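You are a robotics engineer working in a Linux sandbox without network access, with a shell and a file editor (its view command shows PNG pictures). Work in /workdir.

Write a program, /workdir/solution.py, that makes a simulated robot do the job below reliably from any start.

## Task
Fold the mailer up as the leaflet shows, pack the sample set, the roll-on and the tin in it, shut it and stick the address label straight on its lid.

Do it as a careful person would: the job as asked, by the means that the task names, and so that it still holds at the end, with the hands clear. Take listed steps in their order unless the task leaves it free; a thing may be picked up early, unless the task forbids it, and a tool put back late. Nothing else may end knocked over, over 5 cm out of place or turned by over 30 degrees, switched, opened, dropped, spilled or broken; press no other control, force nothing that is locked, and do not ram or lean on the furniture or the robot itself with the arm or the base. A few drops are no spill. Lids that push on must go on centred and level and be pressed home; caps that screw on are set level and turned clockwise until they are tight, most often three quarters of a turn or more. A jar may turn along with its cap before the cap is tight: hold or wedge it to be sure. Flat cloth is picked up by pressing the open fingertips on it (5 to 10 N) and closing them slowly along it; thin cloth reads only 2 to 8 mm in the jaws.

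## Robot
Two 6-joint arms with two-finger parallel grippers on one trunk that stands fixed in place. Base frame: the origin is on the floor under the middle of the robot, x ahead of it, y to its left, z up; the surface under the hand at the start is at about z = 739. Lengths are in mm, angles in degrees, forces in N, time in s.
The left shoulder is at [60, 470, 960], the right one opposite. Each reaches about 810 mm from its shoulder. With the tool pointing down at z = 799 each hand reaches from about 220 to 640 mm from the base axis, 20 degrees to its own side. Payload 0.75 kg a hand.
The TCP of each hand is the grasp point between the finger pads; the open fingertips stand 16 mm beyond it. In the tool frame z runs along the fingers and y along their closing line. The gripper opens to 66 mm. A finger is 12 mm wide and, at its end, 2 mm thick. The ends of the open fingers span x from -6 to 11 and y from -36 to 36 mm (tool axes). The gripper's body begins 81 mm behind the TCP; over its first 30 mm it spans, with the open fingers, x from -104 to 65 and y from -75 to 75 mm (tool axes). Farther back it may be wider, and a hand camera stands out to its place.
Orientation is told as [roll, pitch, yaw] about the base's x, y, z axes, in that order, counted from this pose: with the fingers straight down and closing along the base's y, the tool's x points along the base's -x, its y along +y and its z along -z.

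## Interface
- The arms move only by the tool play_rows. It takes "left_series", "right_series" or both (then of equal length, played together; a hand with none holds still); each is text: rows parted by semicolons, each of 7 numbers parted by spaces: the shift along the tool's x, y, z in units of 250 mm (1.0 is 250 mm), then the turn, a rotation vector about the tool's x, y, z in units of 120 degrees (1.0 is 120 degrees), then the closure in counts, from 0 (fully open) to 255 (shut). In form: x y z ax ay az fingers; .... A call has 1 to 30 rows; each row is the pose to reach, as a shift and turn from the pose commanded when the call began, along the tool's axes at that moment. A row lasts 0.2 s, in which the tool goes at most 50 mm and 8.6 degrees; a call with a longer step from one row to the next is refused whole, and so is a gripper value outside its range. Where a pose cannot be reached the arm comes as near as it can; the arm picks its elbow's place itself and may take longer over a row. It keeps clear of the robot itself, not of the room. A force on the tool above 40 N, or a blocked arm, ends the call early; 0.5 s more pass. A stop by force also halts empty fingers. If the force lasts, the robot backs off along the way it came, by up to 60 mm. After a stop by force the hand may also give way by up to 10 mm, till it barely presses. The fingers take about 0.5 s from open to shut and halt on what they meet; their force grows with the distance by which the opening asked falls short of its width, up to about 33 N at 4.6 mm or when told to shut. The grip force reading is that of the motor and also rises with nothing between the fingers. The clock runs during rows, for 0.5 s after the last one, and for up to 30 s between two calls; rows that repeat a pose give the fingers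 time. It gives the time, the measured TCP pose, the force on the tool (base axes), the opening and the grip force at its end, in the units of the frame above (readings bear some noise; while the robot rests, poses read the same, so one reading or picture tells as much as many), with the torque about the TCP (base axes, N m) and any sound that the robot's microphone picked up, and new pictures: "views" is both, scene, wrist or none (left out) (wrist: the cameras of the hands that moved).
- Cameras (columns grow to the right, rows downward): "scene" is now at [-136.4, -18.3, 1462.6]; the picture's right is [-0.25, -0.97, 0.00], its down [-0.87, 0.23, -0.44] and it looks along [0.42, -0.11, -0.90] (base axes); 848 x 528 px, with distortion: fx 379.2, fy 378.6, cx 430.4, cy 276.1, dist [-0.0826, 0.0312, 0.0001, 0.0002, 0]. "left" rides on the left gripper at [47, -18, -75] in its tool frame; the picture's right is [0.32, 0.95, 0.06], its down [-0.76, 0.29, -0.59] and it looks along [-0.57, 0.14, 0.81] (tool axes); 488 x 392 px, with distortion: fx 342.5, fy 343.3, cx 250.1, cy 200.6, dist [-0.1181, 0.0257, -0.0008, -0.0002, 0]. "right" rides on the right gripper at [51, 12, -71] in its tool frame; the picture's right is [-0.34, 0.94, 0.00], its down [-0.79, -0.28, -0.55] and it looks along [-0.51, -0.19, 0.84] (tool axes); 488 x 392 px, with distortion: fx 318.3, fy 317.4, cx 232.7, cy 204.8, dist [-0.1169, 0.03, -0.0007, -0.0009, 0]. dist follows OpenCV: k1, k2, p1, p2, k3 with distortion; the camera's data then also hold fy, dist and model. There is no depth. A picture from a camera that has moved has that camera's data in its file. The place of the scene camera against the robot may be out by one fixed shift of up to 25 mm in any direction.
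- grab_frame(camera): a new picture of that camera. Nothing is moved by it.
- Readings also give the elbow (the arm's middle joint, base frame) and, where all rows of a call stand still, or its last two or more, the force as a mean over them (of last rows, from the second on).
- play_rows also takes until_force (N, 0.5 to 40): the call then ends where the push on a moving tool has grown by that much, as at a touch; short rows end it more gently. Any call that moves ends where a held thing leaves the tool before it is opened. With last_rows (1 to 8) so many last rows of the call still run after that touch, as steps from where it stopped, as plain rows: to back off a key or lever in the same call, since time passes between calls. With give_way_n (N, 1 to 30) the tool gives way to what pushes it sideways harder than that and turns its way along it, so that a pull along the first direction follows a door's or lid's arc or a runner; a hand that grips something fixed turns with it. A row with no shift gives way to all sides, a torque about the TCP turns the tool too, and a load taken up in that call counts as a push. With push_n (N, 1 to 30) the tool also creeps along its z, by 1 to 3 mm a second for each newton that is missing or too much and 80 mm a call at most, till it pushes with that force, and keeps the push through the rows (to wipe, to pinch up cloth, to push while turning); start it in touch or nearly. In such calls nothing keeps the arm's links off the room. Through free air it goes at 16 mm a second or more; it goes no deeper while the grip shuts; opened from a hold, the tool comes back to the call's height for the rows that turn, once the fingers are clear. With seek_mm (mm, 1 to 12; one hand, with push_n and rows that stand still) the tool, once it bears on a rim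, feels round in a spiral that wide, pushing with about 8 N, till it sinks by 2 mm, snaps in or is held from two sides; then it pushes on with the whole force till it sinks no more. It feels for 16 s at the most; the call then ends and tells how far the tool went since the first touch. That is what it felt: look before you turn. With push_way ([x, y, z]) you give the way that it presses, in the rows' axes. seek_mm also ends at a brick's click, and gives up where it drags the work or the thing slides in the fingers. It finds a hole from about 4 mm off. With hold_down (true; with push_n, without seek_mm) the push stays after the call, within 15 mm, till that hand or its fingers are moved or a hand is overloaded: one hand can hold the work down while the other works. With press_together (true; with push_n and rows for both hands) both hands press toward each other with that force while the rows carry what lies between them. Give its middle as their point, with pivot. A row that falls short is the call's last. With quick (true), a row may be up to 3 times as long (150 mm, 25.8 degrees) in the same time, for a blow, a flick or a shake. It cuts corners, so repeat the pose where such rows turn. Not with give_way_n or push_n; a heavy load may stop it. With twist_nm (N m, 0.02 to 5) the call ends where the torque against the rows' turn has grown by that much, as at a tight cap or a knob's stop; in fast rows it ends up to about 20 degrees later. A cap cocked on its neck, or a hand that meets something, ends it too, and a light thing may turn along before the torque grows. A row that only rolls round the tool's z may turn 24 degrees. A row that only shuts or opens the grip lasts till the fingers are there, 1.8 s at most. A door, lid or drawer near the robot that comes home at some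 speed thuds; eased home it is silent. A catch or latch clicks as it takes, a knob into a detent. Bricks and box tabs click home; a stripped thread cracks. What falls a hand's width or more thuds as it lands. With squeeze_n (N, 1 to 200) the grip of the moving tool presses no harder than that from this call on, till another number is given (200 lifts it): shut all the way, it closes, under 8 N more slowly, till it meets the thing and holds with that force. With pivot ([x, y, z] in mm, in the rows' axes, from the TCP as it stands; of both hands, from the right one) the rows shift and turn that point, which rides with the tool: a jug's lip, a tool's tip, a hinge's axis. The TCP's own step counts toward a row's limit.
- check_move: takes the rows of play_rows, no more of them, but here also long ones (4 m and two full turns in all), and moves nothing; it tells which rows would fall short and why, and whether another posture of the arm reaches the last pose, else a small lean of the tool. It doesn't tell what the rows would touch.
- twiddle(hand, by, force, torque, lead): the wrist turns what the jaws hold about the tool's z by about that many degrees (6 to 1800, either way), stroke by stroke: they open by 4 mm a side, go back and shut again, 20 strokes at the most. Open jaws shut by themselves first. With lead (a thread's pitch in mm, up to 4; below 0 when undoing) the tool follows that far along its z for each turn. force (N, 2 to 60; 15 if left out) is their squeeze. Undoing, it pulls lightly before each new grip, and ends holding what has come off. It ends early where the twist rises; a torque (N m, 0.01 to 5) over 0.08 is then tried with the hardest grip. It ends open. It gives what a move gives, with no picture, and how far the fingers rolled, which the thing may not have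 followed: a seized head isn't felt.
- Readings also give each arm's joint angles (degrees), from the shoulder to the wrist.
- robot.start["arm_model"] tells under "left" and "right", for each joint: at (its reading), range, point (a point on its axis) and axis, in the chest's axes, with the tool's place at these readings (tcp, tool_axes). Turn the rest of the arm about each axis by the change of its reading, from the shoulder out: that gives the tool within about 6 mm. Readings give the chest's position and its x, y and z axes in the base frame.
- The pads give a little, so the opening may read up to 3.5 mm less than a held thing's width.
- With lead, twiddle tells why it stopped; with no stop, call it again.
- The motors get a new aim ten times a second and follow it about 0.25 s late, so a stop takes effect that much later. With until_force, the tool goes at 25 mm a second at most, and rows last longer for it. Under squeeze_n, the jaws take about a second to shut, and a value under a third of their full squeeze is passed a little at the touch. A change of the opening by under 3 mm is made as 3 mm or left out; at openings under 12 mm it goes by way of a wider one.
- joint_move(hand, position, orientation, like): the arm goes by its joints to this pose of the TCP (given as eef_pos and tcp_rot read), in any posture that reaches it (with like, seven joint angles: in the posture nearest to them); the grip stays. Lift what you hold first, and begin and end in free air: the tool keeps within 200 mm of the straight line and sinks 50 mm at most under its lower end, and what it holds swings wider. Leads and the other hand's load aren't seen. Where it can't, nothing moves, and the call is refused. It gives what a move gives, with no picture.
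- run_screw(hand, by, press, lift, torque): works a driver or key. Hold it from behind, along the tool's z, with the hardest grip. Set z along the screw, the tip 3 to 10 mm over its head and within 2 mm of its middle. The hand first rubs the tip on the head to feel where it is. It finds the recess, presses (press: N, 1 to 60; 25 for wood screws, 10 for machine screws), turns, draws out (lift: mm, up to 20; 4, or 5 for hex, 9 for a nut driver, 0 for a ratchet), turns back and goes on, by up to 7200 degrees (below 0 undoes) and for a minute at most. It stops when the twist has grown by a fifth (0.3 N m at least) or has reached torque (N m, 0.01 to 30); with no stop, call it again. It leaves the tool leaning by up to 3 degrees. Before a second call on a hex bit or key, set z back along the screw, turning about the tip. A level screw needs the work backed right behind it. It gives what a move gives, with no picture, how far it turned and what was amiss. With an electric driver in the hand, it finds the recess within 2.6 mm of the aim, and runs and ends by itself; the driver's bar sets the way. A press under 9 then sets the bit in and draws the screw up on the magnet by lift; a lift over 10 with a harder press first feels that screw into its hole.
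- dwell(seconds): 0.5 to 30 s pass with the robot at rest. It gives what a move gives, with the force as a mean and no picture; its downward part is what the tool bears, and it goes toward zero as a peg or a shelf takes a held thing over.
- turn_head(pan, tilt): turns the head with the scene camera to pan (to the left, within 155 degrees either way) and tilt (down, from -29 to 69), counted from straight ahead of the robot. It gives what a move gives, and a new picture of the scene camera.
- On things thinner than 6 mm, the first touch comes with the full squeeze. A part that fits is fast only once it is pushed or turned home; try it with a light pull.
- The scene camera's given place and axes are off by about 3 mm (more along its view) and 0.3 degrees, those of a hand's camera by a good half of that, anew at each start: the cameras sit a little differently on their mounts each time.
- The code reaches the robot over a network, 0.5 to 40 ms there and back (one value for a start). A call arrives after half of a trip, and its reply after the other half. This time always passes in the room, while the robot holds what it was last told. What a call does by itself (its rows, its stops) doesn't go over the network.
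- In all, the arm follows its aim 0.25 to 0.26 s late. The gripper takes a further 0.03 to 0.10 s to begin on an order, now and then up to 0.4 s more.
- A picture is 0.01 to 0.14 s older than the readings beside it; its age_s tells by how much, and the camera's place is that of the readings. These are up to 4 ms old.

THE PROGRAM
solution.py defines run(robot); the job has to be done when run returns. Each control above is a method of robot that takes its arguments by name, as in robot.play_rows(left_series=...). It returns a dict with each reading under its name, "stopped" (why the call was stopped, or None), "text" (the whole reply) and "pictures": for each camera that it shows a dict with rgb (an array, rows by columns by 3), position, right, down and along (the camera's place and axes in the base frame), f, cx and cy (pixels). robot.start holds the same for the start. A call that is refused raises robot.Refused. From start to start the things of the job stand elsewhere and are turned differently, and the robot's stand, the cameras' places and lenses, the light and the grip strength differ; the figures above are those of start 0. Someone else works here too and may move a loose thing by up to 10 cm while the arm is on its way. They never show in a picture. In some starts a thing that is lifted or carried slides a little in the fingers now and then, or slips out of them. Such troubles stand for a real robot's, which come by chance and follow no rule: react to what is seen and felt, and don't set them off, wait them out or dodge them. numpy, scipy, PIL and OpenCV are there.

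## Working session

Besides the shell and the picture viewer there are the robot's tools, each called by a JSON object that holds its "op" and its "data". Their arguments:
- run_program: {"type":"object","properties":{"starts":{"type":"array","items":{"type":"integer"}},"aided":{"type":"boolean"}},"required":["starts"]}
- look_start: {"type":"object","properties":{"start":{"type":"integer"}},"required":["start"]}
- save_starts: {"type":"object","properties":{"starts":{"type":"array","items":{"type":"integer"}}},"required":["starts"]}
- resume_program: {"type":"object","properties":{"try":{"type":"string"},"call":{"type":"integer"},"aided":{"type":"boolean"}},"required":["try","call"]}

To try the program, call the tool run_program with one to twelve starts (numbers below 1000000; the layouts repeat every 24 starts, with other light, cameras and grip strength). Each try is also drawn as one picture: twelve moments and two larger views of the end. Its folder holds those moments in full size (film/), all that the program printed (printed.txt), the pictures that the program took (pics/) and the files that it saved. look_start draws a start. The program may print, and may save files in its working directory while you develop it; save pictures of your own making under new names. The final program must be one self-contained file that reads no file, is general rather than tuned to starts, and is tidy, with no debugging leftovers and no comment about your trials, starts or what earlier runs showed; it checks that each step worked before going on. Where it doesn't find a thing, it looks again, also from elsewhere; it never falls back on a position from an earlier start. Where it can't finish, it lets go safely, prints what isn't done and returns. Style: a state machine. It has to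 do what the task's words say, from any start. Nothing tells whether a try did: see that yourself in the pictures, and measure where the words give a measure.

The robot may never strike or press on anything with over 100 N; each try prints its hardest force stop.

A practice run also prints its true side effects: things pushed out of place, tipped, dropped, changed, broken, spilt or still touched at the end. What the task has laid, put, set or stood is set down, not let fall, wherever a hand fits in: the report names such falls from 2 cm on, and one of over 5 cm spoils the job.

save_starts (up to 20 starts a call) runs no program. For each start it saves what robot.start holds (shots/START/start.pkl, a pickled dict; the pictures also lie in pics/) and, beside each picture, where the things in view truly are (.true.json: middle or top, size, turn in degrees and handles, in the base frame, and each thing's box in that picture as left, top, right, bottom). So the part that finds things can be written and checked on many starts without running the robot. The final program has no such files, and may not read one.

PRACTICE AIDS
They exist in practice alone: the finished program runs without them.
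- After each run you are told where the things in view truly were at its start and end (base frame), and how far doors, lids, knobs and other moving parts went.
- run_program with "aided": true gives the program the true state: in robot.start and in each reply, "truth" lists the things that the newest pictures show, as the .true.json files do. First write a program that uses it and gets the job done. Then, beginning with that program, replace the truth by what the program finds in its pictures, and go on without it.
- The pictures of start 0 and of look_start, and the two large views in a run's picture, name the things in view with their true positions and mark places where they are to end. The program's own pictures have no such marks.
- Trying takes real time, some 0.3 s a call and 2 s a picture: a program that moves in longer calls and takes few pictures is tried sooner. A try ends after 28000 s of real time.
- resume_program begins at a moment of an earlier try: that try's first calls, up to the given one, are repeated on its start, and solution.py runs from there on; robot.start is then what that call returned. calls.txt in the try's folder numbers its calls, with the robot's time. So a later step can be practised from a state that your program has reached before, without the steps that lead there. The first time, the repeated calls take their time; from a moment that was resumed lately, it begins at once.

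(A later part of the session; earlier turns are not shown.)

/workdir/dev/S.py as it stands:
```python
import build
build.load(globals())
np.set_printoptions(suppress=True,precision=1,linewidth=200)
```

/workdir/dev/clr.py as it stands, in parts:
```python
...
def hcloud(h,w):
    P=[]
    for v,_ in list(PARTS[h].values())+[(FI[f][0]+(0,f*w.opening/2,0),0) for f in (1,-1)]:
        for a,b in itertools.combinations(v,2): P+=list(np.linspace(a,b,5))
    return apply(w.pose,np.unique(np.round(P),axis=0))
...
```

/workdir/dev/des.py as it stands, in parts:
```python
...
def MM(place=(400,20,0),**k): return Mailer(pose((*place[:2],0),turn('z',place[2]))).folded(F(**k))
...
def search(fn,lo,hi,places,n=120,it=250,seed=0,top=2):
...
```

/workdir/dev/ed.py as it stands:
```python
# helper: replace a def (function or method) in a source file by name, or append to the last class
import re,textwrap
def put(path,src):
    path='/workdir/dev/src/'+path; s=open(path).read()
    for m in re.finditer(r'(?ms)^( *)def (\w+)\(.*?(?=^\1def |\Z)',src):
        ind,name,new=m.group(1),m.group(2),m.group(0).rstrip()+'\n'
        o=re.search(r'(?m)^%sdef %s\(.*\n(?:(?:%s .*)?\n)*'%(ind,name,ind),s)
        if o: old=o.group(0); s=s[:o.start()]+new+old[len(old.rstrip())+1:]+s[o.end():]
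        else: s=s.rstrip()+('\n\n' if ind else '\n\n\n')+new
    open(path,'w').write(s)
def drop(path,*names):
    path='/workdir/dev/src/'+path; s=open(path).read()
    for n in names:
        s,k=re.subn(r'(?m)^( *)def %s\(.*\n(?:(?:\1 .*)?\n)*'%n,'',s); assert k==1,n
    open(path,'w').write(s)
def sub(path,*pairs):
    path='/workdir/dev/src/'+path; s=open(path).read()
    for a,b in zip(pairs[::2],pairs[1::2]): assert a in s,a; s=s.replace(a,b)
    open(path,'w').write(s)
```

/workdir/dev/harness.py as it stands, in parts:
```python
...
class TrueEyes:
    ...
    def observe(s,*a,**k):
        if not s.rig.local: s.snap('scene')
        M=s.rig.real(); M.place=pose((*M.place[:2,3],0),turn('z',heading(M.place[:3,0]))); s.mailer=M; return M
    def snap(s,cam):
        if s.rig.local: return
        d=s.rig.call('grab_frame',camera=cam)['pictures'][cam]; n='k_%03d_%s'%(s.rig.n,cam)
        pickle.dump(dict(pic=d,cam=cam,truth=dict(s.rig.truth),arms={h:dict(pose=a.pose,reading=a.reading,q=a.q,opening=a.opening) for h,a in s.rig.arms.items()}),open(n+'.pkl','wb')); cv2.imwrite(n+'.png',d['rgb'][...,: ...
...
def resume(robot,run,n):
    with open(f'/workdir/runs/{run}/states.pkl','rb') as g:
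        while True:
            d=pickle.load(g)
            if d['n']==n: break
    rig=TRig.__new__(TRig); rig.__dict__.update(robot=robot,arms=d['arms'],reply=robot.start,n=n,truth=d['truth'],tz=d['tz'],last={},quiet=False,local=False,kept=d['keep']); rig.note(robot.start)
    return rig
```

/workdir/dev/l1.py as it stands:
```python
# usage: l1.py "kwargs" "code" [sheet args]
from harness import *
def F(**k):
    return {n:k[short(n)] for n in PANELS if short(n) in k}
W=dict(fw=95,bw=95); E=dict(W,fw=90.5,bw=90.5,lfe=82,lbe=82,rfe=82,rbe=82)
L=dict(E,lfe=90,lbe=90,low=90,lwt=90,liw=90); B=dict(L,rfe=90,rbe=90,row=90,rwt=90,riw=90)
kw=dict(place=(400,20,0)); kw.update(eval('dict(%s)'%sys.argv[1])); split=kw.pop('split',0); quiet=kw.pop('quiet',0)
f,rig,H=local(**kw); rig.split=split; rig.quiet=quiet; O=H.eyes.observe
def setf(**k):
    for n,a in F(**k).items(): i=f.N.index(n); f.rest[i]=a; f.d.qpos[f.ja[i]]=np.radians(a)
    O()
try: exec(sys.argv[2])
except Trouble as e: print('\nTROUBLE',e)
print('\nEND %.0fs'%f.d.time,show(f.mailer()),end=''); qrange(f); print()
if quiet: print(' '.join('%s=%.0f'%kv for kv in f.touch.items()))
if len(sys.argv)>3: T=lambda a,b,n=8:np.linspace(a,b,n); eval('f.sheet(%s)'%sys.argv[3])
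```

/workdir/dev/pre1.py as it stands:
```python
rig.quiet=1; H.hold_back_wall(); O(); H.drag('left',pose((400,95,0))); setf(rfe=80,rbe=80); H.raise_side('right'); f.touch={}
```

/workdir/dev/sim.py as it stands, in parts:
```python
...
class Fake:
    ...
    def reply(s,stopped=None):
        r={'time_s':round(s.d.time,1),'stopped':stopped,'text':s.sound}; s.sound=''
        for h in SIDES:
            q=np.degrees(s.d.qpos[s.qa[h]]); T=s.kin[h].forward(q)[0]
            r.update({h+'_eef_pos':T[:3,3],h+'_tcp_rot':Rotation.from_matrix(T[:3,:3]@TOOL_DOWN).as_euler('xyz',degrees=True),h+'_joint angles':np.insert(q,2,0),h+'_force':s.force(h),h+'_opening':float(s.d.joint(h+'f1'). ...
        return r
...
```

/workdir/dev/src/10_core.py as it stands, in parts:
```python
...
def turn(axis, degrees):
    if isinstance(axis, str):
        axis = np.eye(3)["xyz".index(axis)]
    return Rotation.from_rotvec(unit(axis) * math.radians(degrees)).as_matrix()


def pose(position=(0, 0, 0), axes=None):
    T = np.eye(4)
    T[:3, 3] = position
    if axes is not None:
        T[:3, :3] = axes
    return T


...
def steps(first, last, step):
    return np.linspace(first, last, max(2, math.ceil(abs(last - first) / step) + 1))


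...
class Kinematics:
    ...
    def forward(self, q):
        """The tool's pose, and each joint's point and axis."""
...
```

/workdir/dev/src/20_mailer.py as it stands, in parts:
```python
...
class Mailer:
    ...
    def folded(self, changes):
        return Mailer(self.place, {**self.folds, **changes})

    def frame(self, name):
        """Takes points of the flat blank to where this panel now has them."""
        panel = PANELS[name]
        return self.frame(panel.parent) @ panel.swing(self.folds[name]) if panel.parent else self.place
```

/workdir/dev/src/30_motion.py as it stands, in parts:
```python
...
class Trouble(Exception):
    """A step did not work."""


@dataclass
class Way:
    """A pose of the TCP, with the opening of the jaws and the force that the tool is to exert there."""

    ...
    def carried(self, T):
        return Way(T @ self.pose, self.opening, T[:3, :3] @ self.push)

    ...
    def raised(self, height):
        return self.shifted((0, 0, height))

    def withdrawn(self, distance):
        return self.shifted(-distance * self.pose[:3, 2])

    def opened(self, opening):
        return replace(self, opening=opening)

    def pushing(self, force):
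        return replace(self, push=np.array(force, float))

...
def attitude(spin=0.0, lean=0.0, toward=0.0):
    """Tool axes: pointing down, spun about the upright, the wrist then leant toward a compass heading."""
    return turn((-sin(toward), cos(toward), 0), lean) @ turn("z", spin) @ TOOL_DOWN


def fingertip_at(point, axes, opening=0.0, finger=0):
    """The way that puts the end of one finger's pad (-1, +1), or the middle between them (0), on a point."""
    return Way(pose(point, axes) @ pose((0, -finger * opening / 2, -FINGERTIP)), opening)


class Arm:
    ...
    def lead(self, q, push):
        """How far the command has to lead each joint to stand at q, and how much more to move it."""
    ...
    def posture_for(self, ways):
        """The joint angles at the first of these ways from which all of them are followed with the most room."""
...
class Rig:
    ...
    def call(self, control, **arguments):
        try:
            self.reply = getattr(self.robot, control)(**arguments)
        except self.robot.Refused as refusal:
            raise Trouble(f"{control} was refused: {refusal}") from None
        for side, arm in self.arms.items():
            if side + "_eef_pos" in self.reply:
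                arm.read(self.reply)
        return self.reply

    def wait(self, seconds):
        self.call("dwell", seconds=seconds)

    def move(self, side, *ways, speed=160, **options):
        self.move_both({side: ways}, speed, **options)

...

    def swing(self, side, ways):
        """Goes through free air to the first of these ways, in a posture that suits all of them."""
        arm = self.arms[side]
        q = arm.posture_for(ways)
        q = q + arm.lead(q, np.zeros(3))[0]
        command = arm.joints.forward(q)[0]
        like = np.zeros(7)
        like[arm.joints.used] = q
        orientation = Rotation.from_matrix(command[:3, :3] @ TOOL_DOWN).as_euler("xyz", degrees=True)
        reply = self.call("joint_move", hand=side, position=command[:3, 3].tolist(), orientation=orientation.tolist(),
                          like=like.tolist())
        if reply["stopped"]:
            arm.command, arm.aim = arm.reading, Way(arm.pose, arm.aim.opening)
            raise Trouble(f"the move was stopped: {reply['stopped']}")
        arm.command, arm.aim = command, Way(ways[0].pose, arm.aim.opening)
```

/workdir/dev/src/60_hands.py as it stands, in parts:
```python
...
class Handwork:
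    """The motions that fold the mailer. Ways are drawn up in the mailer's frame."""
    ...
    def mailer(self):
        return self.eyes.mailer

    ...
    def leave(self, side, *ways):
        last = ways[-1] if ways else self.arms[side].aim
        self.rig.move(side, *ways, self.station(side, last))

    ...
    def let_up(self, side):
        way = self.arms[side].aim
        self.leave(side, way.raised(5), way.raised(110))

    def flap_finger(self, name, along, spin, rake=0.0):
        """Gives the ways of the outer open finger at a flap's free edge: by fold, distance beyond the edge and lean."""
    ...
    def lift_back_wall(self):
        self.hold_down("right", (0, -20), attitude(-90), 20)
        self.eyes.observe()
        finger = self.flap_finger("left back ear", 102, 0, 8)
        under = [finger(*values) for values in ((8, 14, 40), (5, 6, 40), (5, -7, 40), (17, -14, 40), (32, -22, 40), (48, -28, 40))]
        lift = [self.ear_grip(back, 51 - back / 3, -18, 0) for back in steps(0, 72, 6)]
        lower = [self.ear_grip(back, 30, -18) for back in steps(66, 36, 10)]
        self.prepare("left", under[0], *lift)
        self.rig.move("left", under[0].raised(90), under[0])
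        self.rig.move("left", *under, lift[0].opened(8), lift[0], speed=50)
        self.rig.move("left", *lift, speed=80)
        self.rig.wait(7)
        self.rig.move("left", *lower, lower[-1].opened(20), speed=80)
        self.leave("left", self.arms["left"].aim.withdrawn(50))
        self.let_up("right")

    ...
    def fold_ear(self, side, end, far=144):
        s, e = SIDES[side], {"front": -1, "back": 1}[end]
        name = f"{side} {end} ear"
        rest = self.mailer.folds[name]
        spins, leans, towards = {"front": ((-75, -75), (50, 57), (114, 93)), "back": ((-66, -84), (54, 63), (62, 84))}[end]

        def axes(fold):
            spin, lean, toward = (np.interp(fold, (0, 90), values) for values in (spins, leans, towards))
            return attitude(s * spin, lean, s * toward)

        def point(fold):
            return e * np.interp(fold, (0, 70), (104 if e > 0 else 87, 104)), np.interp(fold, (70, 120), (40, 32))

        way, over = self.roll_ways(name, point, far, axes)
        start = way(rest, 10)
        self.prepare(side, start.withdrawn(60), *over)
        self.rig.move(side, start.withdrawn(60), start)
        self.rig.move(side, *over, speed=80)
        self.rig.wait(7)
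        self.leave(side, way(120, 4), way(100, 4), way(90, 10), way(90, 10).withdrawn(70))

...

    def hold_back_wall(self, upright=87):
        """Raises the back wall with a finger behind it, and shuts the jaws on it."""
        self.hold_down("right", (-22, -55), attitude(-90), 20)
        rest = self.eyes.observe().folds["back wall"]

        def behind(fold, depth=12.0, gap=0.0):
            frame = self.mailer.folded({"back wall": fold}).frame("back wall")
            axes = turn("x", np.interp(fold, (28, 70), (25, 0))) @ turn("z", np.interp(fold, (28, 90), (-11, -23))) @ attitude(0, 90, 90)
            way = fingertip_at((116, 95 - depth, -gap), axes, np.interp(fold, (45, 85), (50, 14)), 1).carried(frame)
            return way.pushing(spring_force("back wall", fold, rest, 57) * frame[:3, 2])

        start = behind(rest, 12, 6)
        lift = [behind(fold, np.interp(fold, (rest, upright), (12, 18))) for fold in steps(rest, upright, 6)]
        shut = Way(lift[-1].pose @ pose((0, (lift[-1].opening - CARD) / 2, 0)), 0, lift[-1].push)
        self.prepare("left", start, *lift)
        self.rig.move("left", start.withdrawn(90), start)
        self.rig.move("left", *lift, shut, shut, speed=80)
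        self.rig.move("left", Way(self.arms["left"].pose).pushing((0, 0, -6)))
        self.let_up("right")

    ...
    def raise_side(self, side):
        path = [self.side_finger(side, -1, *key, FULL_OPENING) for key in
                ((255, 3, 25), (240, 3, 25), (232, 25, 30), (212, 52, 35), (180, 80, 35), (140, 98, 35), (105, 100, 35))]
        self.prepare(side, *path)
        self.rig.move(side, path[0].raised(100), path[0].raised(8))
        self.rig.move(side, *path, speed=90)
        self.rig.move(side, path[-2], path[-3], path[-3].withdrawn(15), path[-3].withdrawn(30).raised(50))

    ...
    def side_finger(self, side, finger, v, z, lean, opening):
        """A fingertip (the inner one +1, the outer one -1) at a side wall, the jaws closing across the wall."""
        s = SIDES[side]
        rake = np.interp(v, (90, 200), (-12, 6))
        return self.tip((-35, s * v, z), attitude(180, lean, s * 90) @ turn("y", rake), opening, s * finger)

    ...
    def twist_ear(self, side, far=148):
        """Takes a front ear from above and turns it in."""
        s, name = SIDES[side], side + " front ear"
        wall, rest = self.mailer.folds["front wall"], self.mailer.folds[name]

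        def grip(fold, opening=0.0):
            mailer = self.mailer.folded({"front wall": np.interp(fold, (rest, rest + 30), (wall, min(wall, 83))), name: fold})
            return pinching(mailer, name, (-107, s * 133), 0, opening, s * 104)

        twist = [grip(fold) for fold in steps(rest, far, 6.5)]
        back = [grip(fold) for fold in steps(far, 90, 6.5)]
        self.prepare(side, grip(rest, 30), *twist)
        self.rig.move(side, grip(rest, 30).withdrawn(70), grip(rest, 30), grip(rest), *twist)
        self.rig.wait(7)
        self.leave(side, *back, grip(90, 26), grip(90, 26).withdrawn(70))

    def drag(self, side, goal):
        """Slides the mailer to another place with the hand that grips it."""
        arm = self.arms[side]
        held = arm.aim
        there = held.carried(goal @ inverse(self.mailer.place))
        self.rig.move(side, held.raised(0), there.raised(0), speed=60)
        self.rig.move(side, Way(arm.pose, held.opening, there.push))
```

```bash
cd /workdir/dev && cat > d1.py <<'E'
from des import *
PL=[(400,100,0),(400,0,0)]
def fn(pl,nu,rake,fu,spin,lean,toward):
    M=MM(pl,**dict(fw=85,bw=86,rfe=90,rbe=90,row=90,rwt=60,riw=120,liw=18,lbe=7,lfe=-10))
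    near=fingertip_at((nu,-95,45),attitude(180)@turn('y',rake),9).carried(M.place)
    far=fingertip_at((fu,-98,79),attitude(spin,lean,toward)).carried(M.place)
    return [('right',[(near,M)],None),('left',[(far.withdrawn(60).raised(15),M),(far,M)],hcloud('right',near))]
s=int(sys.argv[1])
search(fn,(-38,-35,0,s-50,45,90),(-10,-5,45,s+50,78,135),PL,n=50,it=150,top=1)
E
(python3 d1.py 180 > o1; python3 d1.py 0 >> o1) & python3 d1.py -90 > o2; wait; cat o1 o2
```

```text
-37,-11,21,218,78,95 soft -6 worst -3 left cam/card @1
    right 54,61,39,9,86,-127 > 54,61,39,9,86,-127 16:cam/card
    left 31,41,109,116,62,151 > 37,49,98,121,58,152 1:f1/hard -3:cam/card
-12,-6,1,-13,78,116 soft -12 worst -11 left f-1/hard @1
    right 54,63,36,5,85,-127 > 54,63,36,5,85,-127 2:cam/card
    left 45,34,126,-21,-60,58 > 48,44,112,-19,-55,59 -0:f-1/hard -11:f-1/hard
-38,-5,20,-140,68,93 soft -5 worst -3 left rail2/hard @1
    right 56,57,48,4,78,-125 > 56,57,48,4,78,-125 29:cam/card
    left 32,35,107,-77,-52,-13 > 38,44,97,-72,-48,-13 2:cam/card -3:rail2/hard
```

```bash
cd /workdir/dev && python3 - <<'E'
from ed import *
put('60_hands.py','''
    def roll_side(self, side, press=18, steep=73):
        def riding(lean, force):
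            depth = np.interp(lean, (0, steep), (20, 9))
            way = self.side_finger(side, 1, 90.5 - depth * sin(lean), 74 - depth * cos(lean), lean, (9.3 + depth * sin(lean)) / cos(lean))
            return way.pushing(self.mailer.place[:3, :3] @ (0, -SIDES[side] * 0.12 * force * sin(lean), -force))

        up = [self.side_finger(side, 1, *key) for key in
              ((222, 34, 42, 0), (180, 36, 42, 0), (163, 62, 50, 15), (135, 83, 60, 35), (100, 92, 68, 55), (83, 90, steep, 62))]
        over = [riding(steep, 0), *[riding(lean, np.interp(lean, (0, 50), (8, press))) for lean in steps(steep, 0, 9)]]
        self.rig.move(side, up[0].raised(110), up[0])
        self.rig.move(side, *up, *over, over[-1].opened(0), speed=70)
        self.rig.wait(1)
        self.eyes.observe()
''')
sub('60_hands.py','upright=87','upright=91')
E
sed -i 's/muf=1.0/muf=0.8/' sim.py
time python3 l1.py "place=(400,40,0),folds=F(fw=83,bw=38,lbe=22,riw=18)" "exec(open('pre1.py').read())
rig.quiet=0; rig.split=1; H.roll_side('right')" | cut -c1-170
```

```text
15 34s roll_side:255 (400 97 1 y0.4 t0) fw:83 bw:88 low:1 row:19 rwt:2 riw:36 rfe:80 rbe:80 | L.f+:bw=26 L.f+:lbe=11 L.f-:bw=27 L.f-:lbe=15  [R lag -1,-1,-1 F 0,0,0 o-0]
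16 35s roll_side:256 (400 97 1 y0.5 t0) |   [R lag 0,0,-1 F 0,0,0 o-0]
17 36s roll_side:256 (400 97 1 y0.6 t0) row:20 rwt:5 riw:39 rbe:79 | R.f-:riw=0  [R lag 0,0,-1 F 0,0,0 o-0]
18 37s roll_side:256 (400 97 1 y0.5 t0) row:35 rwt:7 riw:41 rbe:84 | L.f+:lbe=20 R.f-:riw=2  [R lag 1,-2,-1 F 0,-2,1 o15]
19 38s roll_side:256 (400 97 1 y0.4 t0) fw:82 row:55 rwt:10 riw:44 rfe:82 rbe:87 | L.f+:lbe=14  [R lag 3,-2,0 F 0,-1,1 o35]
20 39s roll_side:256 (399 97 0 y0.1 t0) row:77 rwt:12 riw:47 rfe:87 rbe:89 | L.f+:lbe=22  [R lag 2,0,2 F 1,-1,2 o55]
21 40s roll_side:256 (399 97 0 y0.0 t0) bw:89 row:88 rwt:11 rfe:89 rbe:90 | R.f+:row=2  [R lag 2,0,2 F 0,-1,0 o62]
22 41s roll_side:256 (399 97 -0 y0.2 t0) bw:88 low:0 row:90 rwt:17 riw:54 rfe:90 | R.f+:row=12  [R lag 4,-1,13 F -1,-7,9 o61]
23 41s roll_side:256 (399 97 -0 y0.1 t0) row:89 rwt:31 riw:68 rfe:89 | R.f-:riw=7 R.rail:table=41  [R lag 3,0,6 F -6,-9,43 o62]
24 42s roll_side:256 (399 99 -0 y-0.4 t0) fw:84 bw:89 lbe:1 row:87 rwt:71 riw:48 rbe:89 | R.f-:riw=41 R.f+:row=28  [R lag 3,0,1 F 5,5,17 o45]
25 43s roll_side:256 (398 99 -0 y-0.2 t0) low:1 lbe:0 row:88 rwt:75 riw:50 rbe:90 | R.f-:riw=28 R.f+:row=20  [R lag 2,1,0 F 0,-1,14 o35]
26 44s roll_side:256 (398 99 -0 y-0.1 t0) bw:88 riw:59 |   [R lag 2,1,0 F 2,3,15 o30]
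27 45s roll_side:256 (396 98 -0 y-0.1 t0) rwt:74 riw:67 |   [R lag 0,2,-1 F 0,-1,10 o25]
28 46s roll_side:256 (396 98 -0 y-0.2 t0) row:89 rwt:73 riw:76 | R.f-:riw=26  [R lag 0,2,-1 F 0,-2,13 o22]
29 47s roll_side:256 (395 98 -0 y-0.2 t0) low:0 rwt:71 riw:86 |   [R lag -1,2,-2 F 1,3,9 o19]
30 48s roll_side:256 (395 99 -0 y-0.3 t0) rwt:70 riw:95 rfe:90 | L.f+:bw=14  [R lag -1,3,-2 F 1,3,8 o16]
31 49s roll_side:256 (395 99 -0 y-0.4 t0) fw:85 rwt:69 riw:103 |   [R lag -2,3,-3 F 2,3,8 o13]
32 50s roll_side:256 (394 99 -0 y-0.4 t0) low:1 row:90 rwt:90 riw:90 |  click [R lag -2,4,-4 F 1,4,4 o10]
33 50s roll_side:256 (395 98 -0 y-0.3 t0) | R.f+:row=36 R.f-:riw=49  [R lag -2,3,-4 F 0,0,2 o10]
34 51s roll_side:257 (395 98 -0 y-0.2 t0) low:0 |  
END 51s (395 98 -0 y-0.2 t0) fw:85 bw:88 row:90 rwt:90 riw:90 rfe:90 rbe:90
 left [  -2.    3.   88.    0.   57. -145.] [ 40.  51. 129.  94.  80.  40.] min|j5| 57.0
 right [  35.    2.   39. -171.  -87.  -52.] [ 55.  61. 122.   0.  80. 145.] min|j5| 20.0
real	0m18.713s
user	0m18.142s
sys	0m0.077s
```

```bash
cd /workdir/dev && python3 - <<'E'
from ed import *
sub('60_hands.py','steep=73','steep=69','(83, 90, steep, 62)','(83, 90, steep, 58)','(wall, min(wall, 83))','(wall, min(wall, 88))','upright=91','upright=92',
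'''*twist)
        self.rig.wait(7)''','*twist)','''*over, speed=80)
        self.rig.wait(7)''','*over, speed=80)')
E
cat > exp.py <<'E'
rig=resume(robot,'026_start0',97); H=Handwork(rig,TrueEyes(rig)); O=H.eyes.observe
def S(h=0):
    seen=set()
    for c in ('right',): H.eyes.snap(c); seen|={t['name'] for t in rig.reply['truth']}
    print(' ->',' '.join('%s%.0f'%('' if 'mailer '+n in seen else '?',rig.truth['mailer '+n]['now']) for n in NN),end='')
NN=['front wall','right front ear']
name='front wall'; finger = H.flap_finger(name, 25, 90, 20)
def over(fold,F): return finger(fold, -12, 30, 30).pushing(F*H.mailer.folded({name: fold}).frame(name)[:3, 2])
for far,T in ((160,0),(160,20),(170,0)):
    rig.move('right',*[over(f,3) for f in steps(130 if far==160 and not T else 90,far,6)],speed=60); S()
    if T: rig.wait(T); S()
    rig.move('right',*[over(f,0) for f in steps(far,80,10)]); S(); O()
H.leave('right',rig.arms['right'].aim.raised(60)); H.let_up('left'); O()
H.hold_back_wall(); O()
H.fold_ear('right','back'); O()
H.twist_ear('right'); O()
H.drag('left',pose((400,100,0))); O()
H.raise_side('right'); O()
NN=['right outer wall','right wall top','right inner wall']; rig.split=2; rig.after=S
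H.roll_side('right'); S()
E
```

```text
(no output)
```

{"op": "resume_program", "data": {"try": "026_start0", "call": 97, "aided": true}}

```text
start 0: the program ran to its end; ended at 226 s after 32 calls; force stops 0; side effects: wj mailer back is still touched; wj mailer left back ear is still touched; picture: runs/032_start0/film.png
truly, at the start (base frame, mm): mailer middle [309.0, -64.0, 741.0], turned -104.0 degrees; sample set middle [464.0, 198.0, 747.0], turned 57.0 degrees; mailer inside top [313.0, -65.0, 742.0], turned -104.0 degrees; roll-on middle [317.0, 266.0, 748.0], turned -45.0 degrees; tin middle [563.0, 298.0, 747.0], turned 45.0 degrees; address label middle [395.0, -345.0, 815.0], turned -109.0 degrees; mailer left inner wall middle [359.0, 141.0, 741.0], turned to 0.0 degrees (shut 90.0, open 0.0); mailer left wall top middle [350.0, 104.0, 741.0], turned to 0.0 degrees (shut 90.0, open 0.0); mailer back wall middle [401.0, -86.0, 741.0], turned to -0.0 degrees (shut 90.0, open 0.0); mailer right back ear middle [370.0, -204.0, 741.0], turned to 0.0 degrees (shut 90.0, open 0.0); mailer right outer wall middle [277.0, -194.0, 741.0], turned to -0.0 degrees (shut 90.0, open 0.0); mailer left outer wall middle [341.0, 66.0, 741.0], turned to -0.0 degrees (shut 90.0, open 0.0); mailer right wall top middle [268.0, -232.0, 741.0], turned to 0.0 degrees (shut 90.0, open 0.0); mailer front wall middle [217.0, -41.0, 741.0], turned to 0.0 degrees (shut 90.0, open 0.0); mailer lid middle [491.0, -108.0, 741.0], turned to -0.0 degrees (shut 90.0, open 0.0); mailer left back ear middle [428.0, 32.0, 741.0], turned to 0.0 degrees (shut 90.0, open 0.0)
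truly, at the end (base frame, mm): mailer middle [410.0, 52.0, 741.0], turned -82.0 degrees; sample set middle [502.0, 229.0, 747.0], turned 33.0 degrees; mailer inside top [414.0, 53.0, 742.0], turned -82.0 degrees; roll-on middle [321.0, 288.0, 748.0], turned -23.0 degrees; address label middle [395.0, -345.0, 815.0], turned -109.0 degrees; mailer left back ear middle [450.0, 180.0, 775.0], turned to 6.4 degrees (shut 90.0, open 0.0); mailer left lid wing middle [454.0, 173.0, 869.0], turned to 0.0 degrees (shut 90.0, open 0.0); mailer left outer wall middle [392.0, 185.0, 741.0], turned to 0.8 degrees (shut 90.0, open 0.0); mailer back wall middle [469.0, 60.0, 776.0], turned to 89.9 degrees (shut 90.0, open 0.0); mailer lid middle [469.0, 60.0, 869.0], turned to -0.1 degrees (shut 90.0, open 0.0); mailer left wall top middle [387.0, 223.0, 742.0], turned to 7.7 degrees (shut 90.0, open 0.0); mailer left front ear middle [327.0, 161.0, 775.0], turned to -21.2 degrees (shut 90.0, open 0.0); mailer left inner wall middle [382.0, 259.0, 756.0], turned to 14.4 degrees (shut 90.0, open 0.0); mailer front wall middle [352.0, 44.0, 776.0], turned to 90.4 degrees (shut 90.0, open 0.0); mailer tuck flap middle [469.0, 60.0, 958.0], turned to -0.0 degrees (shut 90.0, open 0.0); mailer right back ear middle [485.0, -60.0, 775.0], turned to 0.0 degrees (shut 90.0, open 0.0)
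truly, parts that move: mailer left inner wall turns from 90 (shut) to 0 (open) degrees: 0 at the start, 0 to 16.1 on the way, 14.4 at the end; mailer left wall top turns from 90 (shut) to 0 (open) degrees: 0 at the start, 0 to 9.5 on the way, 7.7 at the end; mailer back wall turns from 90 (shut) to 0 (open) degrees: -0 at the start, -0 to 90.9 on the way, 89.9 at the end; mailer right back ear turns from 90 (shut) to 0 (open) degrees: 0 at the start, 0 to 0 on the way, 0 at the end; mailer right outer wall turns from 90 (shut) to 0 (open) degrees: -0 at the start, -0 to 0.4 on the way, 0.1 at the end; mailer left outer wall turns from 90 (shut) to 0 (open) degrees: -0 at the start, -0.1 to 3.4 on the way, 0.8 at the end; mailer right wall top turns from 90 (shut) to 0 (open) degrees: 0 at the start, 0 to 2.2 on the way, 2.2 at the end; mailer front wall turns from 90 (shut) to 0 (open) degrees: 0 at the start, 0 to 151.4 on the way, 90.4 at the end
```

```bash
cd /workdir && cat $(dev/last)/out.txt | grep -v '^  ' | cut -c1-250
```

```text
99 164s <module>:11 (404 49 0 y4.0 t0) fw:144 bw:30 lid:-1 lwt:9 liw:16 lfe:-13 lbe:30 rwt:2 riw:18 rfe:-13 [R lag -1,4,16 F -12,-16,19 o30] -> 144 -13
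101 166s <module>:13 fw:79 lfe:-4 rfe:-3 [R lag -1,0,3 F 3,8,-4 o30] -> 79 -3
104 170s <module>:11 (410 52 0 y6.0 t0) fw:145 lfe:-15 [R lag -2,5,15 F -13,-18,20 o30] -> 145 ?-3
106 190s <module>:12 fw:151 lfe:-41 -> 151 ?-3
108 193s <module>:13 fw:90 lfe:-21 [R lag 0,2,3 F 3,8,-4 o30] -> 90 ?-3
111 196s <module>:11 (412 53 0 y7.0 t0) fw:151 lfe:-31 rfe:-31 [R lag -5,10,20 F -14,-20,22 o30] -> 151 -31
113 199s <module>:13 (413 53 0 y7.0 t0) fw:90 lfe:-21 rfe:-21 [R lag 0,1,3 F 3,8,-2 o30] -> 90 -21
116 202s leave:56  [R lag 0,-1,0 F 4,5,0 o30]
117 204s leave:56 (412 52 1 y7.0 t1) lwt:8 liw:15 [L lag 0,1,0 F 1,-1,-2 o66]
119 208s prepare:52  q 41,8,97,1,73,126
120 211s touch_down:65 (412 52 0 y7.0 t0) low:1 [R lag -1,-1,-2 F 1,1,9 o0]
121 212s touch_down:67  [R lag 0,0,0 F 4,6,24 o0]
123 215s prepare:52  q -3,-2,134,-108,-69,113
124 218s hold_back_wall:223  [L lag 0,-1,-2 F -6,2,3 o49]
125 222s hold_back_wall:224 (410 52 0 y8.0 t0) bw:91 lid:0 lbe:6 [L lag -1,3,-2 F -5,6,6 o2]
126 222s hold_back_wall:225 bw:90 [L lag 1,0,0 F 1,-2,11 o2]
127 226s leave:56 liw:14 [R lag 1,1,0 F 4,4,0 o0]Traceback (most recent call last):
S.Trouble: the right arm has no posture for [471. -27.  52.]
```

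```bash
cd /workdir/dev && cat >> harness.py <<'E'
def looker(rig,H,names,cams=('right',)):
    def S(h=0):
        seen=set()
        for c in cams: H.eyes.snap(c); seen|={t['name'] for t in rig.reply['truth']}
        print(' ->',' '.join('%s%.0f'%('' if 'mailer '+n in seen else '?',rig.truth['mailer '+n]['now']) for n in names),end='')
    return S
E
cat > exp.py <<'E'
rig=resume(robot,'032_start0',127); H=Handwork(rig,TrueEyes(rig)); O=H.eyes.observe
S=looker(rig,H,['right outer wall','right wall top','right inner wall'])
H.drag('left',pose((395,40,0))); O()
H.fold_ear('right','back'); O()
H.twist_ear('right'); O()
H.drag('left',pose((400,100,0))); O()
H.raise_side('right'); O()
rig.split=2; rig.after=S
H.roll_side('right'); S()
E
```

```text
(no output)
```

{"op": "resume_program", "data": {"try": "032_start0", "call": 127, "aided": true}}

```text
start 0: the program ran to its end; ended at 244 s after 11 calls; force stops 0; side effects: wj mailer back is still touched; wj mailer left back ear is still touched; picture: runs/033_start0/film.png
truly, at the start (base frame, mm): mailer middle [309.0, -64.0, 741.0], turned -104.0 degrees; sample set middle [464.0, 198.0, 747.0], turned 57.0 degrees; mailer inside top [313.0, -65.0, 742.0], turned -104.0 degrees; roll-on middle [317.0, 266.0, 748.0], turned -45.0 degrees; tin middle [563.0, 298.0, 747.0], turned 45.0 degrees; address label middle [395.0, -345.0, 815.0], turned -109.0 degrees; mailer left inner wall middle [359.0, 141.0, 741.0], turned to 0.0 degrees (shut 90.0, open 0.0); mailer left wall top middle [350.0, 104.0, 741.0], turned to 0.0 degrees (shut 90.0, open 0.0); mailer back wall middle [401.0, -86.0, 741.0], turned to -0.0 degrees (shut 90.0, open 0.0); mailer right back ear middle [370.0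, -204.0, 741.0], turned to 0.0 degrees (shut 90.0, open 0.0); mailer right outer wall middle [277.0, -194.0, 741.0], turned to -0.0 degrees (shut 90.0, open 0.0); mailer left outer wall middle [341.0, 66.0, 741.0], turned to -0.0 degrees (shut 90.0, open 0.0); mailer right wall top middle [268.0, -232.0, 741.0], turned to 0.0 degrees (shut 90.0, open 0.0); mailer front wall middle [217.0, -41.0, 741.0], turned to 0.0 degrees (shut 90.0, open 0.0); mailer lid middle [491.0, -108.0, 741.0], turned to -0.0 degrees (shut 90.0, open 0.0); mailer left back ear middle [428.0, 32.0, 741.0], turned to 0.0 degrees (shut 90.0, open 0.0)
truly, at the end (base frame, mm): mailer middle [396.0, 43.0, 741.0], turned -91.0 degrees; sample set middle [506.0, 229.0, 747.0], turned 34.0 degrees; mailer inside top [400.0, 43.0, 742.0], turned -91.0 degrees; roll-on middle [322.0, 288.0, 748.0], turned -22.0 degrees; address label middle [395.0, -345.0, 815.0], turned -109.0 degrees; mailer left back ear middle [453.0, 163.0, 775.0], turned to 7.5 degrees (shut 90.0, open 0.0); mailer left lid wing middle [458.0, 155.0, 869.0], turned to 0.0 degrees (shut 90.0, open 0.0); mailer left outer wall middle [398.0, 177.0, 741.0], turned to 0.5 degrees (shut 90.0, open 0.0); mailer back wall middle [455.0, 42.0, 777.0], turned to 89.8 degrees (shut 90.0, open 0.0); mailer left wall top middle [399.0, 216.0, 742.0], turned to 7.4 degrees (shut 90.0, open 0.0); mailer lid middle [456.0, 42.0, 869.0], turned to -0.7 degrees (shut 90.0, open 0.0); mailer left front ear middle [329.0, 164.0, 775.0], turned to -21.2 degrees (shut 90.0, open 0.0); mailer left inner wall middle [399.0, 251.0, 755.0], turned to 14.0 degrees (shut 90.0, open 0.0); mailer front wall middle [337.0, 44.0, 776.0], turned to 89.9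 degrees (shut 90.0, open 0.0); mailer tuck flap middle [457.0, 42.0, 959.0], turned to -0.0 degrees (shut 90.0, open 0.0); mailer right lid wing middle [453.0, -71.0, 869.0], turned to 1.5 degrees (shut 90.0, open 0.0)
truly, parts that move: mailer left inner wall turns from 90 (shut) to 0 (open) degrees: 0 at the start, 0 to 16.1 on the way, 14 at the end; mailer left wall top turns from 90 (shut) to 0 (open) degrees: 0 at the start, 0 to 9.3 on the way, 7.4 at the end; mailer back wall turns from 90 (shut) to 0 (open) degrees: -0 at the start, -0 to 90.5 on the way, 89.8 at the end; mailer right back ear turns from 90 (shut) to 0 (open) degrees: 0 at the start, 0 to 137.9 on the way, 137.9 at the end; mailer right outer wall turns from 90 (shut) to 0 (open) degrees: -0 at the start, -0 to 0.1 on the way, -0 at the end; mailer left outer wall turns from 90 (shut) to 0 (open) degrees: -0 at the start, -0.1 to 0.8 on the way, 0.5 at the end; mailer right wall top turns from 90 (shut) to 0 (open) degrees: 0 at the start, 0 to 2.2 on the way, 2.2 at the end; mailer front wall turns from 90 (shut) to 0 (open) degrees: 0 at the start, 0 to 151.4 on the way, 89.9 at the end
```

```bash
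cd /workdir && cat $(dev/last)/out.txt | grep -v '^  ' | cut -c1-250
```

```text
129 227s drag:301 (396 42 0 y-1.0 t0) fw:90 bw:90 lid:-1 lwt:8 liw:14 lfe:-21 lbe:7 rwt:2 riw:18 rfe:-21 [L lag 2,2,0 F -4,3,5 o2]
130 228s drag:302  [L lag 0,0,0 F 2,-2,10 o2]
132 232s prepare:52  q 16,13,107,-125,-82,113
133 234s fold_ear:194  [R lag -6,1,-4 F -5,-4,3 o0]
134 240s fold_ear:195 (395 43 0 y-1.0 t0) lwt:7 lbe:8 rbe:138 rlw:1 [R lag 2,-2,-2 F -6,-6,2 o26]
135 243s leave:56 (396 43 0 y-1.0 t0) rlw:2 [R lag 0,1,-1 F 5,2,-3 o58]Traceback (most recent call last):
S.Trouble: joint_move was refused: it found no way there; nothing moved
```

```bash
cd /workdir/dev && python3 - <<'E'
from ed import *
put('30_motion.py','''
    def swing(self, side, ways):
        """Goes through free air to the first of these ways, in a posture that suits all of them."""
        arm = self.arms[side]
        start, goal = arm.q, arm.posture_for(ways)
        try:
            self.move_joints(side, goal)
        except Refusal:
            for share in (0.3, 0.7, 1.0):
                self.move_joints(side, start + share * (goal - start))
        arm.aim = Way(ways[0].pose, arm.aim.opening)

    def move_joints(self, side, q):
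        arm = self.arms[side]
        q = np.clip(q + arm.lead(q, np.zeros(3))[0], *(arm.joints.range + (1, -1)).T)
        command = arm.joints.forward(q)[0]
        like = np.zeros(7)
        like[arm.joints.used] = q
        orientation = Rotation.from_matrix(command[:3, :3] @ TOOL_DOWN).as_euler("xyz", degrees=True)
        reply = self.call("joint_move", hand=side, position=command[:3, 3].tolist(), orientation=orientation.tolist(),
                          like=like.tolist())
        arm.command = arm.reading if reply["stopped"] else command
        arm.aim = Way(arm.pose, arm.aim.opening)
        if reply["stopped"]:
            raise Trouble(f"the move was stopped: {reply['stopped']}")
''')
sub('30_motion.py','''    """A step did not work."""
''','''    """A step did not work."""


class Refusal(Trouble):
    """The robot would not take a call."""
''','raise Trouble(f"{control} was','raise Refusal(f"{control} was')
E
cat > exp.py <<'E'
rig=resume(robot,'033_start0',135); H=Handwork(rig,TrueEyes(rig)); O=H.eyes.observe
S=looker(rig,H,['right outer wall','right wall top','right inner wall'])
H.twist_ear('right'); O()
H.drag('left',pose((400,100,0))); O()
H.raise_side('right'); O()
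rig.split=2; rig.after=S
H.roll_side('right'); S()
E
```

```text
(no output)
```

{"op": "resume_program", "data": {"try": "033_start0", "call": 135, "aided": true}}

```text
start 0: the program ran to its end; ended at 291 s after 37 calls; force stops 0; side effects: wj mailer back is still touched; wj mailer left back ear is still touched; wj mailer right front ear is still touched; picture: runs/034_start0/film.png
truly, at the start (base frame, mm): mailer middle [309.0, -64.0, 741.0], turned -104.0 degrees; sample set middle [464.0, 198.0, 747.0], turned 57.0 degrees; mailer inside top [313.0, -65.0, 742.0], turned -104.0 degrees; roll-on middle [317.0, 266.0, 748.0], turned -45.0 degrees; tin middle [563.0, 298.0, 747.0], turned 45.0 degrees; address label middle [395.0, -345.0, 815.0], turned -109.0 degrees; mailer left inner wall middle [359.0, 141.0, 741.0], turned to 0.0 degrees (shut 90.0, open 0.0); mailer left wall top middle [350.0, 104.0, 741.0], turned to 0.0 degrees (shut 90.0, open 0.0); mailer back wall middle [401.0, -86.0, 741.0], turned to -0.0 degrees (shut 90.0, open 0.0); mailer right back ear middle [370.0, -204.0, 741.0], turned to 0.0 degrees (shut 90.0, open 0.0); mailer right outer wall middle [277.0, -194.0, 741.0], turned to -0.0 degrees (shut 90.0, open 0.0); mailer left outer wall middle [341.0, 66.0, 741.0], turned to -0.0 degrees (shut 90.0, open 0.0); mailer right wall top middle [268.0, -232.0, 741.0], turned to 0.0 degrees (shut 90.0, open 0.0); mailer front wall middle [217.0, -41.0, 741.0], turned to 0.0 degrees (shut 90.0, open 0.0); mailer lid middle [491.0, -108.0, 741.0], turned to -0.0 degrees (shut 90.0, open 0.0); mailer left back ear middle [428.0, 32.0, 741.0], turned to 0.0 degrees (shut 90.0, open 0.0)
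truly, at the end (base frame, mm): mailer middle [405.0, 113.0, 741.0], turned -91.0 degrees; mailer inside top [409.0, 113.0, 742.0], turned -91.0 degrees; roll-on middle [311.0, 331.0, 748.0], turned 20.0 degrees; address label middle [395.0, -345.0, 815.0], turned -109.0 degrees; mailer right front ear middle [368.0, 16.0, 777.0], turned to 83.9 degrees (shut 90.0, open 0.0); mailer left back ear middle [462.0, 233.0, 775.0], turned to 9.4 degrees (shut 90.0, open 0.0); mailer left lid wing middle [467.0, 225.0, 869.0], turned to 0.0 degrees (shut 90.0, open 0.0); mailer right outer wall middle [403.0, -21.0, 742.0], turned to 2.6 degrees (shut 90.0, open 0.0); mailer right back ear middle [437.0, 9.0, 775.0], turned to 71.3 degrees (shut 90.0, open 0.0); mailer right wall top middle [402.0, -60.0, 745.0], turned to 8.6 degrees (shut 90.0, open 0.0); mailer left outer wall middle [407.0, 247.0, 741.0], turned to 0.0 degrees (shut 90.0, open 0.0); mailer back wall middle [464.0, 112.0, 776.0], turned to 89.9 degrees (shut 90.0, open 0.0); mailer right inner wall middle [402.0, -89.0, 768.0], turned to 30.1 degrees (shut 90.0, open 0.0); mailer left wall top middle [408.0, 286.0, 741.0], turned to 7.3 degrees (shut 90.0, open 0.0); mailer lid middle [465.0, 112.0, 869.0], turned to -0.5 degrees (shut 90.0, open 0.0); mailer front wall middle [343.0, 114.0, 776.0], turned to 84.9 degrees (shut 90.0, open 0.0)
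truly, parts that move: mailer left inner wall turns from 90 (shut) to 0 (open) degrees: 0 at the start, 0 to 14.4 on the way, 14 at the end; mailer left wall top turns from 90 (shut) to 0 (open) degrees: 0 at the start, 0 to 7.7 on the way, 7.3 at the end; mailer back wall turns from 90 (shut) to 0 (open) degrees: -0 at the start, -0 to 90.5 on the way, 89.9 at the end; mailer right back ear turns from 90 (shut) to 0 (open) degrees: 0 at the start, 0 to 137 on the way, 71.3 at the end; mailer right outer wall turns from 90 (shut) to 0 (open) degrees: -0 at the start, -1.6 to 2.6 on the way, 2.6 at the end; mailer left outer wall turns from 90 (shut) to 0 (open) degrees: -0 at the start, -0 to 1.8 on the way, 0 at the end; mailer right wall top turns from 90 (shut) to 0 (open) degrees: 0 at the start, -0.1 to 8.6 on the way, 8.6 at the end; mailer front wall turns from 90 (shut) to 0 (open) degrees: 0 at the start, 0 to 90.4 on the way, 84.9 at the end
```

```bash
cd /workdir && cat $(dev/last)/out.txt | grep -v '^  ' | cut -c1-250
```

```text
137 248s prepare:52 (396 43 0 y-1.0 t0) fw:90 bw:90 lid:-1 lwt:7 liw:14 lfe:-21 lbe:7 rwt:2 riw:18 rfe:-21 rbe:71 rlw:2 q 43,15,88,-5,87,158
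138 255s twist_ear:293 fw:88 rfe:97
139 257s twist_ear:293 (398 42 0 y1.0 t0) fw:86 lbe:6 rfe:143 [R lag 5,-4,1 F 4,6,-2 o2]
140 262s leave:56 (397 42 0 y0.0 t0) fw:87 lbe:7 rlw:1 [R lag 0,-1,-1 F 3,4,1 o26]
142 263s drag:301 (398 100 0 y-1.0 t0) low:1 [L lag -1,0,0 F 4,-2,-5 o2]
143 264s drag:302  [L lag 0,0,-1 F 1,0,11 o2]
145 268s prepare:52  q 40,2,108,-159,-51,33
146 270s raise_side:241 rfe:74 [R lag -1,-1,1 F 1,1,2 o66]
147 273s raise_side:242 (396 101 1 y-1.0 t1) bw:88 low:2 lbe:8 [R lag -1,0,-1 F -5,-5,1 o66]
148 275s raise_side:243 (397 101 1 y-1.0 t1) bw:89 lbe:7 riw:36 [R lag 1,1,6 F 1,-1,-3 o66]
150 277s roll_side:254 low:1 row:-2 rwt:6 riw:26 [R lag 1,-2,0 F -2,-1,3 o0]
151 278s roll_side:255 row:2 [R lag 0,0,0 F -4,-3,2 o0] -> 2 6 26
153 280s roll_side:255 (397 101 1 y0.0 t1) [R lag 1,-1,0 F -4,-2,3 o35] -> 2 6 26
155 282s roll_side:255 (412 122 0 y0.0 t0) lbe:10 row:0 rwt:0 riw:25 [R lag 18,-20,-4 F -9,-24,12 o59] -> -0 -0 25
157 283s roll_side:255 (415 127 0 y0.0 t0) bw:90 lbe:11 riw:5 [R lag 19,-23,-15 F -3,-17,28 o50] -> -0 -0 5
159 284s roll_side:255 (409 125 0 y-3.0 t0) bw:89 low:0 lbe:14 rwt:4 riw:25 [R lag 0,-14,-25 F -1,-4,-2 o30] -> -0 4 25
161 286s roll_side:255 (405 114 0 y-1.0 t0) fw:85 bw:90 lid:0 lbe:10 row:3 rwt:9 riw:30 rfe:79 [R lag -6,-8,-21 F -4,-5,2 o23] -> 3 9 30
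163 287s roll_side:255 (405 113 0 y-1.0 t0) rfe:86 [R lag -4,-8,-17 F -5,-7,2 o17] -> 3 9 30
165 288s roll_side:255 lbe:9 rfe:94 [R lag -1,-6,-11 F -6,-10,1 o9] -> 3 9 30
167 290s roll_side:255 rfe:84 [R lag 0,-4,-10 F -6,-9,0 o0] -> 3 9 30
169 291s roll_side:256  -> 3 9 30
```

```bash
cd /workdir/dev && python3 - <<'E'
from ed import *
sub('60_hands.py','grip(rest), *twist)','''grip(rest), *twist)
        self.rig.wait(8)''','''self.rig.move(side, *over, speed=80)''','''self.rig.move(side, *over, speed=80)
        self.rig.wait(8)''','far=148','far=156','far=144','far=154')
E
cat > exp.py <<'E'
rig=resume(robot,'033_start0',130); H=Handwork(rig,TrueEyes(rig)); O=H.eyes.observe
S=looker(rig,H,['right outer wall','right wall top','right inner wall']); E=looker(rig,H,['right front ear','right back ear','front wall'])
H.fold_ear('right','back'); O(); E()
H.twist_ear('right'); O(); E()
H.drag('left',pose((400,100,0))); O()
rig.split=3; rig.after=S
H.raise_side('right'); O()
rig.split=2
H.roll_side('right'); S()
E
```

```text
(no output)
```

{"op": "resume_program", "data": {"try": "033_start0", "call": 130, "aided": true}}

```text
start 0: the program ran to its end; ended at 304 s after 39 calls; force stops 0; side effects: wj mailer back is still touched; wj mailer left back ear is still touched; wj mailer right side is still touched; wj mailer right inner is still touched; picture: runs/035_start0/film.png
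truly, at the start (base frame, mm): mailer middle [309.0, -64.0, 741.0], turned -104.0 degrees; sample set middle [464.0, 198.0, 747.0], turned 57.0 degrees; mailer inside top [313.0, -65.0, 742.0], turned -104.0 degrees; roll-on middle [317.0, 266.0, 748.0], turned -45.0 degrees; tin middle [563.0, 298.0, 747.0], turned 45.0 degrees; address label middle [395.0, -345.0, 815.0], turned -109.0 degrees; mailer left inner wall middle [359.0, 141.0, 741.0], turned to 0.0 degrees (shut 90.0, open 0.0); mailer left wall top middle [350.0, 104.0, 741.0], turned to 0.0 degrees (shut 90.0, open 0.0); mailer back wall middle [401.0, -86.0, 741.0], turned to -0.0 degrees (shut 90.0, open 0.0); mailer right back ear middle [370.0, -204.0, 741.0], turned to 0.0 degrees (shut 90.0, open 0.0); mailer right outer wall middle [277.0, -194.0, 741.0], turned to -0.0 degrees (shut 90.0, open 0.0); mailer left outer wall middle [341.0, 66.0, 741.0], turned to -0.0 degrees (shut 90.0, open 0.0); mailer right wall top middle [268.0, -232.0, 741.0], turned to 0.0 degrees (shut 90.0, open 0.0); mailer front wall middle [217.0, -41.0, 741.0], turned to 0.0 degrees (shut 90.0, open 0.0); mailer lid middle [491.0, -108.0, 741.0], turned to -0.0 degrees (shut 90.0, open 0.0); mailer left back ear middle [428.0, 32.0, 741.0], turned to 0.0 degrees (shut 90.0, open 0.0)
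truly, at the end (base frame, mm): mailer middle [396.0, 99.0, 741.0], turned -91.0 degrees; mailer inside top [400.0, 99.0, 742.0], turned -91.0 degrees; roll-on middle [314.0, 320.0, 748.0], turned 9.0 degrees; address label middle [395.0, -345.0, 815.0], turned -109.0 degrees; mailer right wall top middle [395.0, 1.0, 813.0], turned to 73.6 degrees (shut 90.0, open 0.0); mailer left back ear middle [454.0, 220.0, 775.0], turned to 7.0 degrees (shut 90.0, open 0.0); mailer right outer wall middle [395.0, -1.0, 776.0], turned to 87.3 degrees (shut 90.0, open 0.0); mailer right inner wall middle [396.0, 26.0, 787.0], turned to 69.6 degrees (shut 90.0, open 0.0); mailer right back ear middle [428.0, 3.0, 775.0], turned to 89.4 degrees (shut 90.0, open 0.0); mailer left lid wing middle [457.0, 212.0, 869.0], turned to 0.0 degrees (shut 90.0, open 0.0); mailer left outer wall middle [398.0, 233.0, 741.0], turned to 1.1 degrees (shut 90.0, open 0.0); mailer back wall middle [455.0, 98.0, 776.0], turned to 89.9 degrees (shut 90.0, open 0.0); mailer right lid wing middle [454.0, -15.0, 869.0], turned to 1.4 degrees (shut 90.0, open 0.0); mailer front wall middle [335.0, 100.0, 776.0], turned to 86.2 degrees (shut 90.0, open 0.0); mailer left wall top middle [398.0, 272.0, 743.0], turned to 7.4 degrees (shut 90.0, open 0.0); mailer lid middle [456.0, 98.0, 869.0], turned to -0.5 degrees (shut 90.0, open 0.0)
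truly, parts that move: mailer left inner wall turns from 90 (shut) to 0 (open) degrees: 0 at the start, 0 to 14.4 on the way, 14 at the end; mailer left wall top turns from 90 (shut) to 0 (open) degrees: 0 at the start, 0 to 7.7 on the way, 7.4 at the end; mailer back wall turns from 90 (shut) to 0 (open) degrees: -0 at the start, -0 to 90.5 on the way, 89.9 at the end; mailer right back ear turns from 90 (shut) to 0 (open) degrees: 0 at the start, 0 to 144.4 on the way, 89.4 at the end; mailer right outer wall turns from 90 (shut) to 0 (open) degrees: -0 at the start, -0.1 to 90.3 on the way, 87.3 at the end; mailer left outer wall turns from 90 (shut) to 0 (open) degrees: -0 at the start, -0 to 1.1 on the way, 1.1 at the end; mailer right wall top turns from 90 (shut) to 0 (open) degrees: 0 at the start, 0 to 73.6 on the way, 73.6 at the end; mailer front wall turns from 90 (shut) to 0 (open) degrees: 0 at the start, 0 to 90.4 on the way, 86.2 at the end
```

```bash
cd /workdir && cat $(dev/last)/out.txt | grep -v '^  ' | cut -c1-250
```

```text
132 232s prepare:52 (396 42 0 y-1.0 t0) fw:90 bw:90 lid:-1 lwt:8 liw:14 lfe:-21 lbe:7 rwt:2 riw:18 rfe:-21 q 16,13,107,-125,-82,113
133 235s fold_ear:194  [R lag -5,1,-3 F -2,-1,2 o0]
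134 240s fold_ear:195 (396 44 0 y-1.0 t0) low:1 lwt:7 lbe:8 rbe:144 rlw:2 [R lag 3,-5,-2 F -7,-10,3 o20]
135 248s fold_ear:196 (397 44 0 y-1.0 t0) lbe:7
136 251s leave:56 lid:0 rbe:85 [R lag 0,1,-1 F 4,2,-2 o59] -> ?-21 85 90
139 256s prepare:52  q 43,15,88,-5,87,158
140 263s twist_ear:294 (397 44 0 y-1.0 t1) fw:87 rfe:98 rlw:1
141 266s twist_ear:294 (400 42 0 y1.0 t0) fw:83 lbe:5 rfe:146 [R lag 7,-6,1 F 2,1,-1 o3]
142 274s twist_ear:295 
143 279s leave:56 (398 43 0 y0.0 t0) fw:86 lbe:6 [R lag 1,-1,0 F 4,3,0 o26] -> ?146 85 86
146 281s drag:303 (397 98 1 y-1.0 t1) [L lag -1,-1,1 F 5,-3,-3 o2]
147 282s drag:304 (397 99 0 y0.0 t0) [L lag 0,1,-2 F 1,0,9 o2]
149 286s prepare:52 lbe:7 rfe:86 q 39,2,108,-159,-51,32
150 288s raise_side:242  [R lag -2,-1,1 F 2,1,3 o66]
151 289s raise_side:243 row:3 rwt:4 riw:20 [R lag -1,0,0 F 4,4,-3 o66] -> 3 4 20
153 291s raise_side:243 (397 99 0 y-1.0 t0) row:37 rwt:17 riw:56 [R lag 3,-2,0 F -5,-7,0 o66] -> 37 17 56
155 292s raise_side:243 row:55 riw:64 rbe:87 [R lag 5,-2,2 F -4,-6,2 o66] -> 55 17 64
157 294s raise_side:244 (396 99 0 y-1.0 t0) rwt:5 riw:31 [R lag 0,0,3 F 1,1,-3 o66]
159 296s roll_side:255 row:22 [R lag 0,-2,-3 F -3,-3,3 o0]
160 297s roll_side:256 row:26 riw:32 rbe:85 [R lag 1,0,-1 F -3,-3,2 o0] -> 26 5 32
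162 299s roll_side:256 row:59 rwt:7 riw:34 rbe:87 [R lag 4,-2,-1 F -4,-4,2 o35] -> 59 7 34
164 301s roll_side:256 row:90 rwt:10 riw:44 rfe:90 rbe:90 [R lag 5,-1,1 F -2,-5,4 o59] -> 90 10 44
166 302s roll_side:256 row:89 rwt:48 riw:84 rfe:89 [R lag 5,-1,0 F 2,-2,19 o52] -> 88 51 83
168 304s roll_side:256 row:87 rwt:74 riw:70 rbe:89 STOPPED stopped in row 4 (right hand): the held thing left the tool; the commanded pose is now the measured one [R lag 0,0,0 F -2,-2,5 o29]Traceback (most recent call last):
S.Trouble: the move was stopped: stopped in row 4 (right hand): the held thing left the tool; the commanded pose is now the measured one
```

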